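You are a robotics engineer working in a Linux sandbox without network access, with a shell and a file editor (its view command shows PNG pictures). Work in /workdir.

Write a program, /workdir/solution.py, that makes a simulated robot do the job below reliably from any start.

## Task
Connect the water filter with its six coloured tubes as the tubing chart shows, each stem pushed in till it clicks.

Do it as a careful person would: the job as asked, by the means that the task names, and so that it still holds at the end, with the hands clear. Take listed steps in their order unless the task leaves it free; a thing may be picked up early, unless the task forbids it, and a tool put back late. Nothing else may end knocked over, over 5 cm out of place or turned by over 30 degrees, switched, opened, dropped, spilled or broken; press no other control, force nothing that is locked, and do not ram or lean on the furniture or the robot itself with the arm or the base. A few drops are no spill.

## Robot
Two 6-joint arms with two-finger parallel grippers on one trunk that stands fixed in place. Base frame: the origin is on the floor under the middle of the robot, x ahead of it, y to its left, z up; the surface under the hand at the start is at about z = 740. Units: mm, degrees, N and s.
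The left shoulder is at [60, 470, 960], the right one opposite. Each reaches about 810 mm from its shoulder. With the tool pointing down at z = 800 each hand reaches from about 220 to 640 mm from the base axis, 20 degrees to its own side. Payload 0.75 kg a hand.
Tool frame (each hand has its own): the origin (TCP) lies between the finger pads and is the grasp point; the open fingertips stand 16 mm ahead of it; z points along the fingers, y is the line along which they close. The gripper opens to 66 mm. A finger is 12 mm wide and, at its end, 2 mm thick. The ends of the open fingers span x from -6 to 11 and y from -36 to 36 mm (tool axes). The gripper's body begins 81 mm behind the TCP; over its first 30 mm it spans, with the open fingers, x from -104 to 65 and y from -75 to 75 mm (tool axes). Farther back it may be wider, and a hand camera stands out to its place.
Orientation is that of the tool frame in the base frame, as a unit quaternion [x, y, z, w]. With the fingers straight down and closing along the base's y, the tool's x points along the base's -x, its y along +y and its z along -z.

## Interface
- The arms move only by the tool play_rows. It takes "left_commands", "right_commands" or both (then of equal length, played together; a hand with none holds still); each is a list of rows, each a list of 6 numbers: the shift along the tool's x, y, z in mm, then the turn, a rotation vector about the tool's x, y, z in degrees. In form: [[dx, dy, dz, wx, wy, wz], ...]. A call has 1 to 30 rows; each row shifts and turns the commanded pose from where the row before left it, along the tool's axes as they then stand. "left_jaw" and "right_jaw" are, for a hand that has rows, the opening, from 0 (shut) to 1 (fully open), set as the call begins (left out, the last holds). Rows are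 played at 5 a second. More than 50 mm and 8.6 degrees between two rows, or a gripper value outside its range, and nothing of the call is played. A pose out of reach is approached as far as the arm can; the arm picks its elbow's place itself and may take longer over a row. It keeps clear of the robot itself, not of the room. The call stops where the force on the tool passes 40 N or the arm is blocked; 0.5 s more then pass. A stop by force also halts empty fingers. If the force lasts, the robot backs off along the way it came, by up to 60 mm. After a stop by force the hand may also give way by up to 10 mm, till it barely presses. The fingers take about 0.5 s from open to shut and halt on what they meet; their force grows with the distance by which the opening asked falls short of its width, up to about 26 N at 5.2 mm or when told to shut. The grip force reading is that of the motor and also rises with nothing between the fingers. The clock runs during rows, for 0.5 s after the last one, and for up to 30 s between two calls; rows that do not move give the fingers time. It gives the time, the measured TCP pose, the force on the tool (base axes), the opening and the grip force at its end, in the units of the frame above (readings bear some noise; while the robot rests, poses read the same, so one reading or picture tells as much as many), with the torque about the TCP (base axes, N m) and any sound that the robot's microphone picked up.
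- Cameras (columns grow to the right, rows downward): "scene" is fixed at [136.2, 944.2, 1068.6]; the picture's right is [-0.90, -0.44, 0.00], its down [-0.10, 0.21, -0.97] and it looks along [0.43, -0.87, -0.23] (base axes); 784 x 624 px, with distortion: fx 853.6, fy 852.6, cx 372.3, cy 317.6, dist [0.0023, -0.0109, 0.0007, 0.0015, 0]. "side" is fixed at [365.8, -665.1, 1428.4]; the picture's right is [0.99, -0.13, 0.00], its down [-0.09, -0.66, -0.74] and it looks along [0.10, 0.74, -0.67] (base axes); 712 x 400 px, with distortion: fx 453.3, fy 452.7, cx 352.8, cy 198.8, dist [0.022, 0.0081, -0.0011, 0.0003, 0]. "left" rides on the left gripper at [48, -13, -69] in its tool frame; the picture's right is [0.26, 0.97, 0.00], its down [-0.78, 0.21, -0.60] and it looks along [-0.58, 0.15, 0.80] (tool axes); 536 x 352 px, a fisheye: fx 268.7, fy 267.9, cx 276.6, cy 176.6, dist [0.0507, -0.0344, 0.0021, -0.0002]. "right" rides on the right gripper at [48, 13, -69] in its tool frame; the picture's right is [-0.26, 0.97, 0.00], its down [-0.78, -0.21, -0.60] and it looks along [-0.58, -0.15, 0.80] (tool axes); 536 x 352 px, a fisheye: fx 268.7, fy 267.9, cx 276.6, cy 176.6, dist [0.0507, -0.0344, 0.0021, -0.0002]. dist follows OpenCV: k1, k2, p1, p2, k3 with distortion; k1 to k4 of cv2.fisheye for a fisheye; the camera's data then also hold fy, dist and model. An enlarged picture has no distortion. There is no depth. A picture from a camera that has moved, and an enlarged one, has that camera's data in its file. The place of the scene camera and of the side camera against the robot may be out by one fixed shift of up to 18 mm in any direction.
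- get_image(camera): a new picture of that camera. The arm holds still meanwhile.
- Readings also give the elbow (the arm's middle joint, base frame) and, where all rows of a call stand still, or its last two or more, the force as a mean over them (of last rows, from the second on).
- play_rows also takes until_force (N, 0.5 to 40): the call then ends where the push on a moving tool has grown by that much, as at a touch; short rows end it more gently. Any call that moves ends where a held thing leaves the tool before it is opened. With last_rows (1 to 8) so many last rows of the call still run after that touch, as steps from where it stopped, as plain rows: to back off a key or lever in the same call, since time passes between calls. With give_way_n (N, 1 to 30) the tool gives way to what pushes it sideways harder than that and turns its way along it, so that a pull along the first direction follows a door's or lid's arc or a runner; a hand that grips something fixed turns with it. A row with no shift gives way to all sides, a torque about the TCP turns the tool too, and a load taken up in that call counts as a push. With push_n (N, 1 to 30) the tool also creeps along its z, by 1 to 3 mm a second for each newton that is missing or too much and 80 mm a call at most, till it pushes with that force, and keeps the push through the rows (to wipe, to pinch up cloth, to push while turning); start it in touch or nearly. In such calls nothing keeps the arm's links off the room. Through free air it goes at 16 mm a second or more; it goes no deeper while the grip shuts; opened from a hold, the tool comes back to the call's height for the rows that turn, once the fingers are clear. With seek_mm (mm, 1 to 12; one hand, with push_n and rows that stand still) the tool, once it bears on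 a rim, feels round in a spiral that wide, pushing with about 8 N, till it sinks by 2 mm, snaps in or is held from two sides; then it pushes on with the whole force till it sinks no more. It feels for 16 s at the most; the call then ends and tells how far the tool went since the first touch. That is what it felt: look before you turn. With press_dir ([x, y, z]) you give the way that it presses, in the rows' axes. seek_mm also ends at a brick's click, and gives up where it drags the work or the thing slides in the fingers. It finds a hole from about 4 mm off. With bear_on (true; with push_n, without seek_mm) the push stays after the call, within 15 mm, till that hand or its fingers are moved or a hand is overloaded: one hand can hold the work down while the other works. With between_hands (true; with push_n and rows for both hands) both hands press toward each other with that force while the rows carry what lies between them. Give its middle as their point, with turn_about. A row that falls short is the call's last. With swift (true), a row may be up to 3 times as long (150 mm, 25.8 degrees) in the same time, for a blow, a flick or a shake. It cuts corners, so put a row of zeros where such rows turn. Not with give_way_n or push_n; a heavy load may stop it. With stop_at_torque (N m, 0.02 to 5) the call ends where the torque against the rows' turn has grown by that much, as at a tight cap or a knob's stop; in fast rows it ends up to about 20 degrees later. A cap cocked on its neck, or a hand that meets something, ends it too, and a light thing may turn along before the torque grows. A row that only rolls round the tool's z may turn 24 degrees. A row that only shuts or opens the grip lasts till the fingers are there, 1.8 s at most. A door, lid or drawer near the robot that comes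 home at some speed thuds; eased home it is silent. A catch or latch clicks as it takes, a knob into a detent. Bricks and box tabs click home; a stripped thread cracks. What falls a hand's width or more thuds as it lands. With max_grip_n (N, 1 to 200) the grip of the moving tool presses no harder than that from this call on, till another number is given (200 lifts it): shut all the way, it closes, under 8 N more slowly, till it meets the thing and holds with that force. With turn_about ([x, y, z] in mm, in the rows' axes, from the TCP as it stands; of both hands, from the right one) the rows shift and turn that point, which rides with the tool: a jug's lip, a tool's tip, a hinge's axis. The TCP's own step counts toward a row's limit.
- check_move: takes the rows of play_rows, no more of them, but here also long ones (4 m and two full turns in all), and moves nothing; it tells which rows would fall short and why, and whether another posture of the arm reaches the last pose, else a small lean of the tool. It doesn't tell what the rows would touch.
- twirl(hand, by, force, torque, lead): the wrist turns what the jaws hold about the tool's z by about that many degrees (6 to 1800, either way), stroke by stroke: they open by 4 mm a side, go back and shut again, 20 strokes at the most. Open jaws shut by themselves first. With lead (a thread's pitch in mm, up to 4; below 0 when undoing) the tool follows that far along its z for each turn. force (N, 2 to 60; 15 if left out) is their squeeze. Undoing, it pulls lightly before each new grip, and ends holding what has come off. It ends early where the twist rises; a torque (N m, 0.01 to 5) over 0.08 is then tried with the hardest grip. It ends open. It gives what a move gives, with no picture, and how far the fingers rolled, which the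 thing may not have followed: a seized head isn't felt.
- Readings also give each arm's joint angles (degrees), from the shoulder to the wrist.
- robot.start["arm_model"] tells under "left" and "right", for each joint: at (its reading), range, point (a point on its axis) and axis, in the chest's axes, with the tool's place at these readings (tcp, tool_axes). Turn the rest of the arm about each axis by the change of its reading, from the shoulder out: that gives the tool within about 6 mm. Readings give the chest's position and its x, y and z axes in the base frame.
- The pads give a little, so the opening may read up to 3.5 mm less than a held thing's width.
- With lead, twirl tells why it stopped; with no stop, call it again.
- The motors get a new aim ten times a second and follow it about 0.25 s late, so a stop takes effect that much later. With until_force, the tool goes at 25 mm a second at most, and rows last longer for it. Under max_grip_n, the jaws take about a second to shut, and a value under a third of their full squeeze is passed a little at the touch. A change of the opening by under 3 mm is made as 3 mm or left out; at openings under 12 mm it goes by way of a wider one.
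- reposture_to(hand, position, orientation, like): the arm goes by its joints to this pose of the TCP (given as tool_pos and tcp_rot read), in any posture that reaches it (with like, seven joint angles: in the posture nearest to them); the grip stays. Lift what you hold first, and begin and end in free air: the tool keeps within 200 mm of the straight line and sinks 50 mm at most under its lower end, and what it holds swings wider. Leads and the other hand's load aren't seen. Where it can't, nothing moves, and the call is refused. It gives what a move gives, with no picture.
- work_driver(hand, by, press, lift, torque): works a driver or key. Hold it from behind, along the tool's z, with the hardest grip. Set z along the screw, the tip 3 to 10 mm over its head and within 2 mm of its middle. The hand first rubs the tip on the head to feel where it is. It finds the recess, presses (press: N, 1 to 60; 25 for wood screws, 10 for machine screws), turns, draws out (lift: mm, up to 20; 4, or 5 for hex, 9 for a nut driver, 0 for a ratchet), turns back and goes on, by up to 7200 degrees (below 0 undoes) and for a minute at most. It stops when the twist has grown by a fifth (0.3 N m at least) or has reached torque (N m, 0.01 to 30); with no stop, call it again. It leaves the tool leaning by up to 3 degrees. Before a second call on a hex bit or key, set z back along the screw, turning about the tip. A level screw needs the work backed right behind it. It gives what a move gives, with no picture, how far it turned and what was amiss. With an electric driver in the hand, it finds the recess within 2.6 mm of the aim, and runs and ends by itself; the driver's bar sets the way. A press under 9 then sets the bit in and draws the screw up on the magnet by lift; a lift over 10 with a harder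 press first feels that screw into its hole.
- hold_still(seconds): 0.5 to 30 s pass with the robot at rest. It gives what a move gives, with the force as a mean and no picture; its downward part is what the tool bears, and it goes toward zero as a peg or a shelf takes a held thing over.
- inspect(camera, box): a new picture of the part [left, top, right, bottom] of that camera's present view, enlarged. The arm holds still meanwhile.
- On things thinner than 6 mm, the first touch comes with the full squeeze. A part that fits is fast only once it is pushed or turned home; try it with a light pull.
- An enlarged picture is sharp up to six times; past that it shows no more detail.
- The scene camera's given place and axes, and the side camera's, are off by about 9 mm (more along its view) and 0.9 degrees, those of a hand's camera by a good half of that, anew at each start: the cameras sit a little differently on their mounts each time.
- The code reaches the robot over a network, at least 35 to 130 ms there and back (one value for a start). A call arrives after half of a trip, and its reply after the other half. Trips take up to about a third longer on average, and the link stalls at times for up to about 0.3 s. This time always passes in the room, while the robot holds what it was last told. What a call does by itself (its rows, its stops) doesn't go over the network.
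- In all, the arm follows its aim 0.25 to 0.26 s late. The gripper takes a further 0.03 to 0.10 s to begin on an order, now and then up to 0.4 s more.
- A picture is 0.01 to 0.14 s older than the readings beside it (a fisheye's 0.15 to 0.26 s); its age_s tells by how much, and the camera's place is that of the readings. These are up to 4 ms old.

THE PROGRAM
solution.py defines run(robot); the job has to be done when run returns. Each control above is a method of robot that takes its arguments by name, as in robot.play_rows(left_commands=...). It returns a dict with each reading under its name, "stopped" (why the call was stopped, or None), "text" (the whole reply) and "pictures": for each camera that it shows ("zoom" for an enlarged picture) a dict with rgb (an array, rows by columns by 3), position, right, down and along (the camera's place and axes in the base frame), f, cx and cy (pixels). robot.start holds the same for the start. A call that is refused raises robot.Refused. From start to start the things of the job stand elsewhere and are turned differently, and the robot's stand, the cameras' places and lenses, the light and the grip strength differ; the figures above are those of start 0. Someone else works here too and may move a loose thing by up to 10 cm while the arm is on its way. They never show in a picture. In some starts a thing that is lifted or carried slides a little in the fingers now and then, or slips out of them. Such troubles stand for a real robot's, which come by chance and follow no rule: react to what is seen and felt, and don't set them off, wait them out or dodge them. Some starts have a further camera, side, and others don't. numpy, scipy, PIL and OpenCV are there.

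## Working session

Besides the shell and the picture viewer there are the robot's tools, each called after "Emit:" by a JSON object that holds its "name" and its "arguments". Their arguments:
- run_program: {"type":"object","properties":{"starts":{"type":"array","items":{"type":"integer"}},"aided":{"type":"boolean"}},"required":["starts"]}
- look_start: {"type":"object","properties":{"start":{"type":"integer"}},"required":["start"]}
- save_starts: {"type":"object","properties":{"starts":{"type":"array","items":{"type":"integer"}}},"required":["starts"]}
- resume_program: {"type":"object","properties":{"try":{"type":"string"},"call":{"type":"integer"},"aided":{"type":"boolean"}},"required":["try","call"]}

Start 0 reads:
t: 0.0
left_tool_pos: [348.7, 230.7, 1043.0]
left_tcp_rot: [0.0, 1.0, 0.004, -0.004]
left_force: [-0.9, -0.1, -0.4]
left_torque: [0.04, 0.02, 0.02]
left_gripper_width: 66.0
left_gripper_force: 0.1
left_joint angles: [39.6, 3.5, 0.0, 89.0, 0.1, 88.2, 39.6]
left_elbow: [120.0, 420.1, 1256.1]
right_tool_pos: [351.8, -35.3, 986.5]
right_tcp_rot: [-0.002, 1.0, -0.006, -0.003]
right_force: [-0.3, -0.2, 0.4]
right_torque: [-0.03, 0.0, 0.02]
right_gripper_width: 66.0
right_gripper_force: 0.0
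right_joint angles: [56.1, 36.6, 0.0, 49.3, 0.0, 94.8, 55.9]
right_elbow: [187.0, -282.1, 1165.0]
chest position: [-0.0, 0.1, 959.9]
chest axes: [[1.0, 0.0004, 0.0], [-0.0004, 1.0, 0.0], [0.0, 0.0, 1.0]]
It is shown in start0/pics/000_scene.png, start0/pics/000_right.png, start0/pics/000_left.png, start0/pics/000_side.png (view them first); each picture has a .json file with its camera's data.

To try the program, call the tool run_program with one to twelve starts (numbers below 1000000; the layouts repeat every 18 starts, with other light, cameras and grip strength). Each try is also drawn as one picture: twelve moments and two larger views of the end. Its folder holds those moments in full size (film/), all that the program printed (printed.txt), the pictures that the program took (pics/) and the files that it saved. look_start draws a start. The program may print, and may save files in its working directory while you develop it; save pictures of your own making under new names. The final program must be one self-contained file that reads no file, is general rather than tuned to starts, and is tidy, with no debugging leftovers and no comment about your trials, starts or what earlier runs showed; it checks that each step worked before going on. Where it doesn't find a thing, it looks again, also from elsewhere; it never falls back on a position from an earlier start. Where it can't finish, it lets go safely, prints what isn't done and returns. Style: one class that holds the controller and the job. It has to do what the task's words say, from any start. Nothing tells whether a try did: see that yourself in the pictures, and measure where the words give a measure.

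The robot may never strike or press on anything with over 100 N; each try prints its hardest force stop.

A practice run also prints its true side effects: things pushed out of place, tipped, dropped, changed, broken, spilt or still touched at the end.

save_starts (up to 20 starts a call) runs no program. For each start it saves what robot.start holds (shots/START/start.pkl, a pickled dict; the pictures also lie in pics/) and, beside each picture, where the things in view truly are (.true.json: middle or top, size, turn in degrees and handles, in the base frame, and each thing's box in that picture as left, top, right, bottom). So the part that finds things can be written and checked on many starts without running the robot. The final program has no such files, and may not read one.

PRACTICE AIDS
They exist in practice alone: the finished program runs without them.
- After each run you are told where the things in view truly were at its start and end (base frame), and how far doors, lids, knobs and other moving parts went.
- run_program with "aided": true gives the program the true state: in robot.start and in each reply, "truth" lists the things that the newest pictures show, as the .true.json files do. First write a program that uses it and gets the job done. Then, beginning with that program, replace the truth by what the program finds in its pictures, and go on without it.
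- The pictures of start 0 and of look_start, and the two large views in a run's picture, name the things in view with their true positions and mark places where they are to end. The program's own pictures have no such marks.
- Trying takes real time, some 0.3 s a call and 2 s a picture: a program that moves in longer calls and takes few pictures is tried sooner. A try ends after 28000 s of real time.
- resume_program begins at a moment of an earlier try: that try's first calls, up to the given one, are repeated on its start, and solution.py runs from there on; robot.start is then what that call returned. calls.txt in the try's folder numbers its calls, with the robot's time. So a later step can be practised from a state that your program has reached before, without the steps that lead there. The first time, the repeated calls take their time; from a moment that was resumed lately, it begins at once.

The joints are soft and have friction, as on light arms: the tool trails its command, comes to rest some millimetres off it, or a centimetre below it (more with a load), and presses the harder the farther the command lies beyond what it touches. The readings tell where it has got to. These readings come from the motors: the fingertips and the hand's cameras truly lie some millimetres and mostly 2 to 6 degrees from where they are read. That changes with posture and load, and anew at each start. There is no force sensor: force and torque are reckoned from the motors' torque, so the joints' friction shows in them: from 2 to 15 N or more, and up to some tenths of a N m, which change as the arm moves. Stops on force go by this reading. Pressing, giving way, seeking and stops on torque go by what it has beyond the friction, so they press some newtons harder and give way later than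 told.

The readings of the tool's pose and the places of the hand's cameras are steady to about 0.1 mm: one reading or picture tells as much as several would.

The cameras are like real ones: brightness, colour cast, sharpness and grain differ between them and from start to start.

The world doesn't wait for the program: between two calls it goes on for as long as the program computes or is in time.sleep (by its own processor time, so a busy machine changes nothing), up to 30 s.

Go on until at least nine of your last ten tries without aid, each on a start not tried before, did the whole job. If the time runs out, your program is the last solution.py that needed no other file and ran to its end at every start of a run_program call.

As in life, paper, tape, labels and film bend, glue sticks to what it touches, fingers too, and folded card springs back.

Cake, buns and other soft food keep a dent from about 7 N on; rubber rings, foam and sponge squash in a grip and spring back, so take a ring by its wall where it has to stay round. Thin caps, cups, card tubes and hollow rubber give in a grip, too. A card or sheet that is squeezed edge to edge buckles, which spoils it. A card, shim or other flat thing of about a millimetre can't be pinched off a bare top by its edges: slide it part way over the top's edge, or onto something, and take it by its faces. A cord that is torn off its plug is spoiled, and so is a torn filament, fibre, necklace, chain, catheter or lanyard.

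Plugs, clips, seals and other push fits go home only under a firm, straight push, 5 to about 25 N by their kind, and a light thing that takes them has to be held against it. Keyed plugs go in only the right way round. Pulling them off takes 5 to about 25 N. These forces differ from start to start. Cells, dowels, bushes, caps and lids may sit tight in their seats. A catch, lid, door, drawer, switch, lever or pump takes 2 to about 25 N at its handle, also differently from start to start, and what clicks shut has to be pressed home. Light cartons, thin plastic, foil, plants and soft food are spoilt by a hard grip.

```bash
cd /workdir; ls -laR . | head -60; nproc; free -g; python3 -c "import cv2, numpy, scipy; print(cv2.__version__, numpy.__version__, scipy.__version__)"; pip list 2>/dev/null
```

```text
.:
total 16
drwxr-xr-x  4 agent agent 4096 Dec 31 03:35 .
drwxr-xr-x 22 root  root  4096 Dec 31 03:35 ..
drwxr-xr-x  2 agent agent 4096 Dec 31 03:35 pics
drwxr-xr-x  3 agent agent 4096 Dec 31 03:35 start0

./pics:
total 8
drwxr-xr-x 2 agent agent 4096 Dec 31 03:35 .
drwxr-xr-x 4 agent agent 4096 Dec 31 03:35 ..

./start0:
total 12
drwxr-xr-x 3 agent agent 4096 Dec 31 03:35 .
drwxr-xr-x 4 agent agent 4096 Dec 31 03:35 ..
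drwxr-xr-x 2 agent agent 4096 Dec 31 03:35 pics

./start0/pics:
total 1788
drwxr-xr-x 2 agent agent   4096 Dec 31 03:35 .
drwxr-xr-x 3 agent agent   4096 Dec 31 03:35 ..
-rw-r--r-- 1 agent agent    273 Jan  1  1970 000_left.json
-rw-r--r-- 1 agent agent 310422 Jan  1  1970 000_left.png
-rw-r--r-- 1 agent agent    275 Jan  1  1970 000_right.json
-rw-r--r-- 1 agent agent 293920 Jan  1  1970 000_right.png
-rw-r--r-- 1 agent agent    274 Jan  1  1970 000_scene.json
-rw-r--r-- 1 agent agent 705630 Jan  1  1970 000_scene.png
-rw-r--r-- 1 agent agent    272 Jan  1  1970 000_side.json
-rw-r--r-- 1 agent agent 488329 Jan  1  1970 000_side.png
2
               total        used        free      shared  buff/cache   available
Mem:               3           0           3           0           0           3
Swap:              0           0           0
4.12.0 2.3.5 1.16.1
```

View /workdir/start0/pics/000_scene.png

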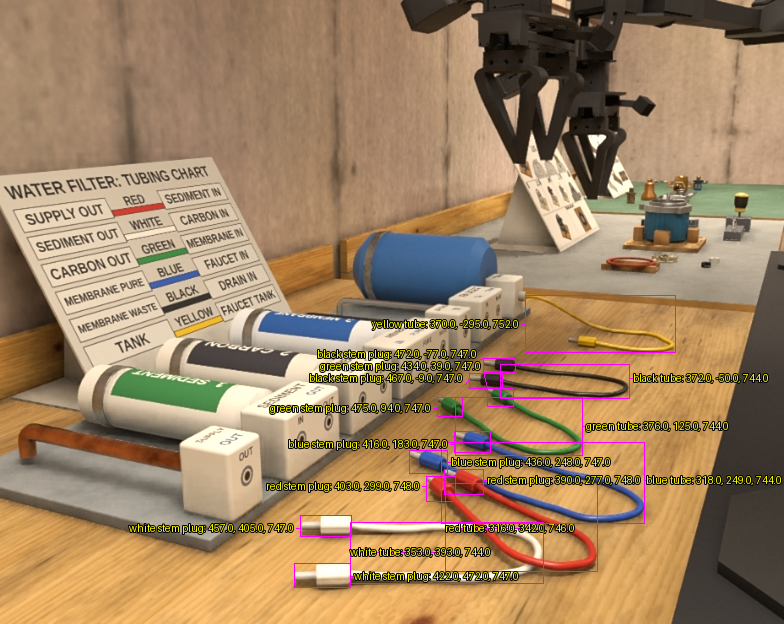

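View /workdir/start0/pics/000_right.png

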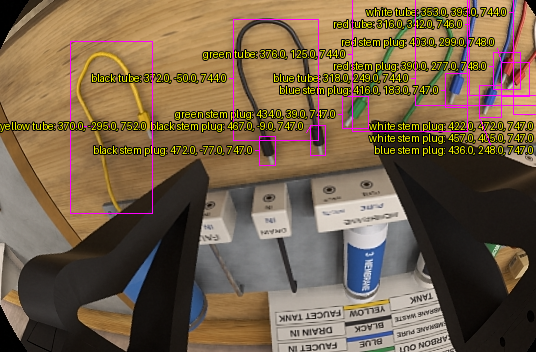

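View /workdir/start0/pics/000_left.png

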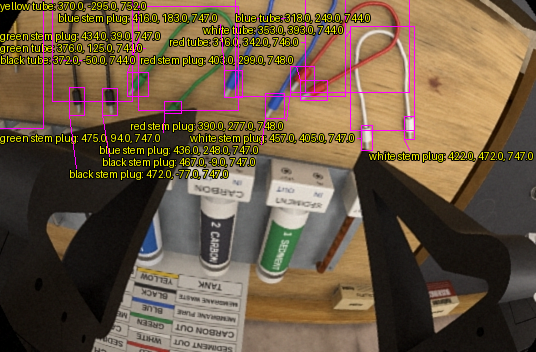

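View /workdir/start0/pics/000_side.png

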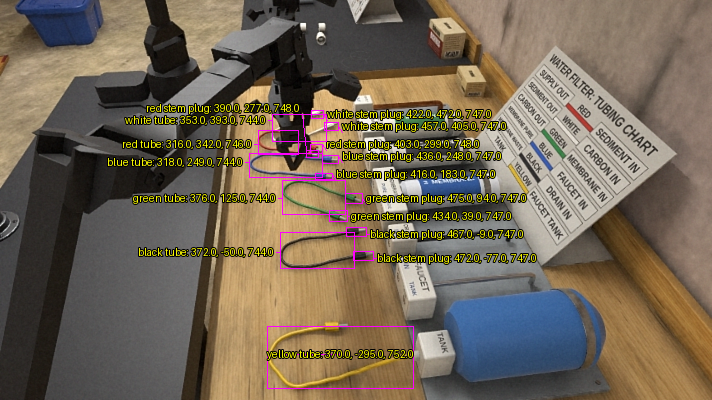

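Emit:
{"name": "save_starts", "arguments": {"starts": [0,1,2,3,4,5,6,7,8,9,10,11,12,13,14,15,16,17]}}

```text
shots/0: start.pkl, pics/000_scene.true.json, pics/000_right.true.json, pics/000_left.true.json, pics/000_side.true.json
shots/1: start.pkl, pics/000_scene.true.json, pics/000_right.true.json, pics/000_left.true.json, pics/000_side.true.json
shots/2: start.pkl, pics/000_scene.true.json, pics/000_right.true.json, pics/000_left.true.json, pics/000_side.true.json
shots/3: start.pkl, pics/000_scene.true.json, pics/000_right.true.json, pics/000_left.true.json, pics/000_side.true.json
shots/4: start.pkl, pics/000_scene.true.json, pics/000_right.true.json, pics/000_left.true.json, pics/000_side.true.json
shots/5: start.pkl, pics/000_scene.true.json, pics/000_right.true.json, pics/000_left.true.json, pics/000_side.true.json
shots/6: start.pkl, pics/000_scene.true.json, pics/000_right.true.json, pics/000_left.true.json, pics/000_side.true.json
shots/7: start.pkl, pics/000_scene.true.json, pics/000_right.true.json, pics/000_left.true.json, pics/000_side.true.json
shots/8: start.pkl, pics/000_scene.true.json, pics/000_right.true.json, pics/000_left.true.json, pics/000_side.true.json
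shots/9: start.pkl, pics/000_scene.true.json, pics/000_right.true.json, pics/000_left.true.json, pics/000_side.true.json
shots/10: start.pkl, pics/000_scene.true.json, pics/000_right.true.json, pics/000_left.true.json, pics/000_side.true.json
shots/11: start.pkl, pics/000_scene.true.json, pics/000_right.true.json, pics/000_left.true.json, pics/000_side.true.json
shots/12: start.pkl, pics/000_scene.true.json, pics/000_right.true.json, pics/000_left.true.json, pics/000_side.true.json
shots/13: start.pkl, pics/000_scene.true.json, pics/000_right.true.json, pics/000_left.true.json, pics/000_side.true.json
shots/14: start.pkl, pics/000_scene.true.json, pics/000_right.true.json, pics/000_left.true.json, pics/000_side.true.json
shots/15: start.pkl, pics/000_scene.true.json, pics/000_right.true.json, pics/000_left.true.json, pics/000_side.true.json
shots/16: start.pkl, pics/000_scene.true.json, pics/000_right.true.json, pics/000_left.true.json, pics/000_side.true.json
shots/17: start.pkl, pics/000_scene.true.json, pics/000_right.true.json, pics/000_left.true.json, pics/000_side.true.json
```

```bash
cd /workdir; cat start0/pics/*.json; ls -R shots | head -40
```

```text
{"position": [301.7, 218.6, 1111.2], "right": [-0.2559, 0.9667, 0.0093], "down": [0.7819, 0.2012, 0.5901], "along": [0.5685, 0.1583, -0.8072], "f": 268.7, "cx": 276.6, "cy": 176.6, "fy": 267.9, "dist": [0.0507, -0.0344, 0.0021, -0.0002], "model": "fisheye", "age_s": 0.212}{"position": [304.1, -22.0, 1056.2], "right": [0.2533, 0.9673, -0.0131], "down": [0.7811, -0.1966, 0.5926], "along": [0.5707, -0.1603, -0.8054], "f": 268.7, "cx": 276.6, "cy": 176.6, "fy": 267.9, "dist": [0.0507, -0.0344, 0.0021, -0.0002], "model": "fisheye", "age_s": 0.178}{"position": [136.2, 944.2, 1068.6], "right": [-0.8978, -0.4404, 0.0],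 "down": [-0.1021, 0.2082, -0.9727], "along": [0.4284, -0.8733, -0.2319], "f": 853.6, "cx": 372.3, "cy": 317.6, "fy": 852.6, "dist": [0.0023, -0.0109, 0.0007, 0.0015, 0], "model": "radial", "age_s": 0.05}{"position": [365.8, -665.1, 1428.4], "right": [0.9914, -0.1308, 0.0], "down": [-0.0872, -0.6613, -0.745], "along": [0.0974, 0.7386, -0.667], "f": 453.3, "cx": 352.8, "cy": 198.8, "fy": 452.7, "dist": [0.022, 0.0081, -0.0011, 0.0003, 0], "model": "radial", "age_s": 0.027}shots:
0
1
10
11
12
13
14
15
16
17
2
3
4
5
6
7
8
9

shots/0:
pics
start.pkl

shots/0/pics:
000_left.json
000_left.png
000_left.true.json
000_right.json
000_right.png
000_right.true.json
000_scene.json
000_scene.png
000_scene.true.json
000_side.json
000_side.png
000_side.true.json

shots/1:
pics
```

```bash
cd /workdir; cat shots/0/pics/000_scene.true.json; echo; python3 -c "
import pickle
s=pickle.load(open('shots/0/start.pkl','rb'))
for k,v in s.items():
    if k=='pictures':
        for c,p in v.items(): print(c,{a:(b if a!='rgb' else b.shape) for a,b in p.items()})
    else: print(k,':',v)
"
```

```text
{"time_s": 0.0, "things": [{"name": "red tube", "centre": [316.0, 342.0, 746.0], "corners": [[255.0, 359.0, 744.0], [372.0, 284.0, 748.0], [390.0, 312.0, 749.0], [291.0, 392.0, 749.0]], "top_z": 750.0, "box": [445, 483, 597, 571]}, {"name": "red stem plug", "centre": [403.0, 299.0, 748.0], "size": [15.0, 15.0, 40.0], "yaw": -134.0, "tilt": 86, "foot_top_z": [738.0, 757.0], "box": [426, 476, 455, 501]}, {"name": "red stem plug", "centre": [390.0, 277.0, 748.0], "size": [15.0, 15.0, 40.0], "yaw": -114.0, "tilt": 90, "foot_top_z": [740.0, 755.0], "box": [444, 469, 483, 494]}, {"name": "white tube", "centre": [353.0, 393.0, 744.0], "corners": [[293.0, 391.0, 743.0], [315.0, 346.0, 743.0], [440.0, 397.0,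 747.0], [406.0, 463.0, 747.0]], "top_z": 747.0, "box": [350, 522, 543, 583]}, {"name": "white stem plug", "centre": [422.0, 472.0, 747.0], "size": [15.0, 15.0, 40.0], "yaw": -61.0, "tilt": 90, "foot_top_z": [740.0, 755.0], "box": [294, 563, 350, 587]}, {"name": "white stem plug", "centre": [457.0, 405.0, 747.0], "size": [15.0, 15.0, 40.0], "yaw": -64.0, "tilt": 90, "foot_top_z": [740.0, 755.0], "box": [300, 515, 351, 536]}, {"name": "green tube", "centre": [376.0, 125.0, 744.0], "corners": [[317.0, 138.0, 743.0], [419.0, 51.0, 747.0], [460.0, 105.0, 747.0], [348.0, 177.0, 743.0]], "top_z": 747.0, "box": [455, 397, 582, 455]}, {"name": "green stem plug", "centre": [475.0, 94.0, 747.0], "size": [15.0, 15.0, 40.0], "yaw": -127.0, "tilt": 90, "foot_top_z": [740.0, 755.0], "box": [437, 397, 462, 416]}, {"name": "green stem plug", "centre": [434.0, 39.0, 747.0], "size": [15.0, 15.0, 40.0], "yaw": -127.0, "tilt": 90, "foot_top_z": [740.0, 755.0], "box": [487, 388, 513, 406]}, {"name": "blue tube", "centre": [318.0, 249.0, 744.0], "corners": [[242.0, 245.0, 743.0], [398.0, 189.0, 747.0], [418.0, 254.0, 747.0], [260.0, 292.0, 743.0]], "top_z": 747.0, "box": [441, 442, 644, 523]}, {"name": "blue stem plug", "centre": [436.0, 248.0, 747.0], "size": [15.0, 15.0, 40.0], "yaw": -107.0, "tilt": 90, "foot_top_z": [740.0, 755.0], "box": [409, 450, 447, 473]}, {"name": "blue stem plug", "centre": [416.0, 183.0, 747.0], "size": [15.0, 15.0, 40.0], "yaw": -107.0, "tilt": 90, "foot_top_z": [740.0, 755.0], "box": [454, 431, 490, 452]}, {"name": "black tube", "centre": [372.0, -50.0, 744.0], "corners": [[316.0, -29.0, 743.0], [318.0, -79.0, 743.0], [453.0, -79.0, 747.0], [448.0, -11.0, 747.0]], "top_z": 747.0, "box": [500, 364, 629, 398]}, {"name": "black stem plug", "centre": [467.0, -9.0, 747.0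], "size": [15.0, 15.0, 40.0], "yaw": -86.0, "tilt": 90, "foot_top_z": [740.0, 755.0], "box": [469, 373, 502, 388]}, {"name": "black stem plug", "centre": [472.0, -77.0, 747.0], "size": [15.0, 15.0, 40.0], "yaw": -86.0, "tilt": 90, "foot_top_z": [740.0, 755.0], "box": [483, 358, 515, 372]}, {"name": "yellow tube", "centre": [370.0, -295.0, 752.0], "corners": [[297.0, -246.0, 743.0], [311.0, -321.0, 743.0], [512.0, -325.0, 785.0], [512.0, -325.0, 785.0]], "top_z": 786.0, "box": [525, 295, 675, 352]}]}
stopped : None
text : t: 0.0
left_tool_pos: [348.7, 230.7, 1043.0]
left_tcp_rot: [0.0, 1.0, 0.004, -0.004]
left_force: [-0.9, -0.1, -0.4]
left_torque: [0.04, 0.02, 0.02]
left_gripper_width: 66.0
left_gripper_force: 0.1
left_joint angles: [39.6, 3.5, 0.0, 89.0, 0.1, 88.2, 39.6]
left_elbow: [120.0, 420.1, 1256.1]
right_tool_pos: [351.8, -35.3, 986.5]
right_tcp_rot: [-0.002, 1.0, -0.006, -0.003]
right_force: [-0.3, -0.2, 0.4]
right_torque: [-0.03, 0.0, 0.02]
right_gripper_width: 66.0
right_gripper_force: 0.0
right_joint angles: [56.1, 36.6, 0.0, 49.3, 0.0, 94.8, 55.9]
right_elbow: [187.0, -282.1, 1165.0]
chest position: [-0.0, 0.1, 959.9]
chest axes: [[1.0, 0.0004, 0.0], [-0.0004, 1.0, 0.0], [0.0, 0.0, 1.0]]
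t : 0.0
left_tool_pos : [348.7, 230.7, 1043.0]
left_tcp_rot : [0.0, 1.0, 0.004, -0.004]
left_force : [-0.9, -0.1, -0.4]
left_torque : [0.04, 0.02, 0.02]
left_gripper_width : 66.0
left_gripper_force : 0.1
left_joint angles : [39.6, 3.5, 0.0, 89.0, 0.1, 88.2, 39.6]
left_elbow : [120.0, 420.1, 1256.1]
right_tool_pos : [351.8, -35.3, 986.5]
right_tcp_rot : [-0.002, 1.0, -0.006, -0.003]
right_force : [-0.3, -0.2, 0.4]
right_torque : [-0.03, 0.0, 0.02]
right_gripper_width : 66.0
right_gripper_force : 0.0
right_joint angles : [56.1, 36.6, 0.0, 49.3, 0.0, 94.8, 55.9]
right_elbow : [187.0, -282.1, 1165.0]
chest position : [-0.0, 0.1, 959.9]
chest axes : [[1.0, 0.0004, 0.0], [-0.0004, 1.0, 0.0], [0.0, 0.0, 1.0]]
scene {'position': array([ 136.2,  944.2, 1068.6]), 'right': array([-0.8978, -0.4404,  0.    ]), 'down': array([-0.1021,  0.2082, -0.9727]), 'along': array([ 0.4284, -0.8733, -0.2319]), 'f': 853.6, 'cx': 372.3, 'cy': 317.6, 'fy': 852.6, 'dist': array([ 0.0023, -0.0109,  0.0007,  0.0015,  0.    ]), 'model': 'radial', 'age_s': 0.05, 'rgb': (624, 784, 3)}
right {'position': array([ 304.1,  -22. , 1056.2]), 'right': array([ 0.2533,  0.9673, -0.0131]), 'down': array([ 0.7811, -0.1966,  0.5926]), 'along': array([ 0.5707, -0.1603, -0.8054]), 'f': 268.7, 'cx': 276.6, 'cy': 176.6, 'fy': 267.9, 'dist': array([ 0.0507, -0.0344,  0.0021, -0.0002]), 'model': 'fisheye', 'age_s': 0.178, 'rgb': (352, 536, 3)}
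left {'position': array([ 301.7,  218.6, 1111.2]), 'right': array([-0.2559,  0.9667,  0.0093]), 'down': array([0.7819, 0.2012, 0.5901]), 'along': array([ 0.5685,  0.1583, -0.8072]), 'f': 268.7, 'cx': 276.6, 'cy': 176.6, 'fy': 267.9, 'dist': array([ 0.0507, -0.0344,  0.0021, -0.0002]), 'model': 'fisheye', 'age_s': 0.212, 'rgb': (352, 536, 3)}
side {'position': array([ 365.8, -665.1, 1428.4]), 'right': array([ 0.9914, -0.1308,  0.    ]), 'down': array([-0.0872, -0.6613, -0.745 ]), 'along': array([ 0.0974,  0.7386, -0.667 ]), 'f': 453.3, 'cx': 352.8, 'cy': 198.8, 'fy': 452.7, 'dist': array([ 0.022 ,  0.0081, -0.0011,  0.0003,  0.    ]), 'model': 'radial', 'age_s': 0.027, 'rgb': (400, 712, 3)}
arm_model : {'left': {'at': [39.63, 3.55, 0.0, 88.96, 0.06, 88.16, 39.58], 'range': [[-175.0, 175.0], [-104.0, 70.0], [0.0, 0.0], [2.0, 178.0], [-175.0, 175.0], [-105.0, 126.0], [-175.0, 175.0]], 'point': [[60.0, 470.0, -48.0], [60.0, 470.0, 0.0], [60.0, 470.0, 0.0], [120.1, 420.2, 295.7], [274.0, 292.8, 287.0], [350.9, 229.1, 282.6], [349.9, 229.7, 177.9]], 'axis': [[0.0, 0.0, -1.0], [0.6379, 0.7701, 0.0], [0.0, 0.0, 0.0], [0.6379, 0.7701, 0.0], [-0.7694, 0.6373, 0.0438], [0.6379, 0.7702, -0.0011], [0.0097, -0.0066, 0.9999]], 'slides': [False, False, False, False, False, False, False], 'tcp': [349.0, 230.4, 82.9], 'tool_axes': [[-1.0, 0.0001, 0.0089], [0.0002, 1.0, 0.0066], [-0.0089, 0.0066, -0.9999]]}, 'right': {'at': [56.14, 36.65, 0.0, 49.33, -0.01, 94.84, 55.92], 'range': [[-175.0, 175.0], [-104.0, 70.0], [0.0, 0.0], [2.0, 178.0], [-175.0, 175.0], [-105.0, 126.0], [-175.0, 175.0]], 'point': [[60.0, -470.0, -48.1], [60.0, -470.0, 0.0], [60.0, -470.0, 0.0], [186.4, -281.6, 205.2], [297.6, -116.0, 219.2], [353.2, -33.1, 226.2], [352.3, -34.4, 121.5]], 'axis': [[0.0, 0.0, 1.0], [-0.8304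, 0.5572, 0.0], [0.0, 0.0, 0.0], [-0.8304, 0.5572, 0.0], [0.5559, 0.8283, 0.0701], [-0.8304, 0.5572, -0.0002], [-0.0079, -0.012, -0.9999]], 'slides': [False, False, False, False, False, False, False], 'tcp': [351.7, -35.5, 26.5], 'tool_axes': [[-1.0, -0.0029, 0.0071], [-0.003, 0.9999, -0.012], [-0.0071, -0.012, -0.9999]]}}
```

```bash
cd /workdir; mkdir -p v; python3 -c "
import cv2,numpy as np
for name in ['scene','side']:
  for g in range(3):
    ims=[]
    for i in range(g*6,g*6+6):
        im=cv2.imread(f'shots/{i}/pics/000_{name}.png')
        print(i,name,im.shape)
        im=cv2.resize(im,(660,520 if name=='scene' else 380));cv2.putText(im,str(i),(10,30),0,1,(0,0,255),2);ims.append(im)
    cv2.imwrite(f'v/{name}{g}.png',np.vstack([np.hstack(ims[:3]),np.hstack(ims[3:])]))
"
```

```text
0 scene (624, 784, 3)
1 scene (624, 784, 3)
2 scene (624, 784, 3)
3 scene (624, 784, 3)
4 scene (624, 784, 3)
5 scene (624, 784, 3)
6 scene (624, 784, 3)
7 scene (624, 784, 3)
8 scene (624, 784, 3)
9 scene (624, 784, 3)
10 scene (624, 784, 3)
11 scene (624, 784, 3)
12 scene (624, 784, 3)
13 scene (624, 784, 3)
14 scene (624, 784, 3)
15 scene (624, 784, 3)
16 scene (624, 784, 3)
17 scene (624, 784, 3)
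0 side (400, 712, 3)
1 side (400, 712, 3)
2 side (400, 712, 3)
3 side (400, 712, 3)
4 side (400, 712, 3)
5 side (400, 712, 3)
6 side (400, 712, 3)
7 side (400, 712, 3)
8 side (400, 712, 3)
9 side (400, 712, 3)
10 side (400, 712, 3)
11 side (400, 712, 3)
12 side (400, 712, 3)
13 side (400, 712, 3)
14 side (400, 712, 3)
15 side (400, 712, 3)
16 side (400, 712, 3)
17 side (400, 712, 3)
```

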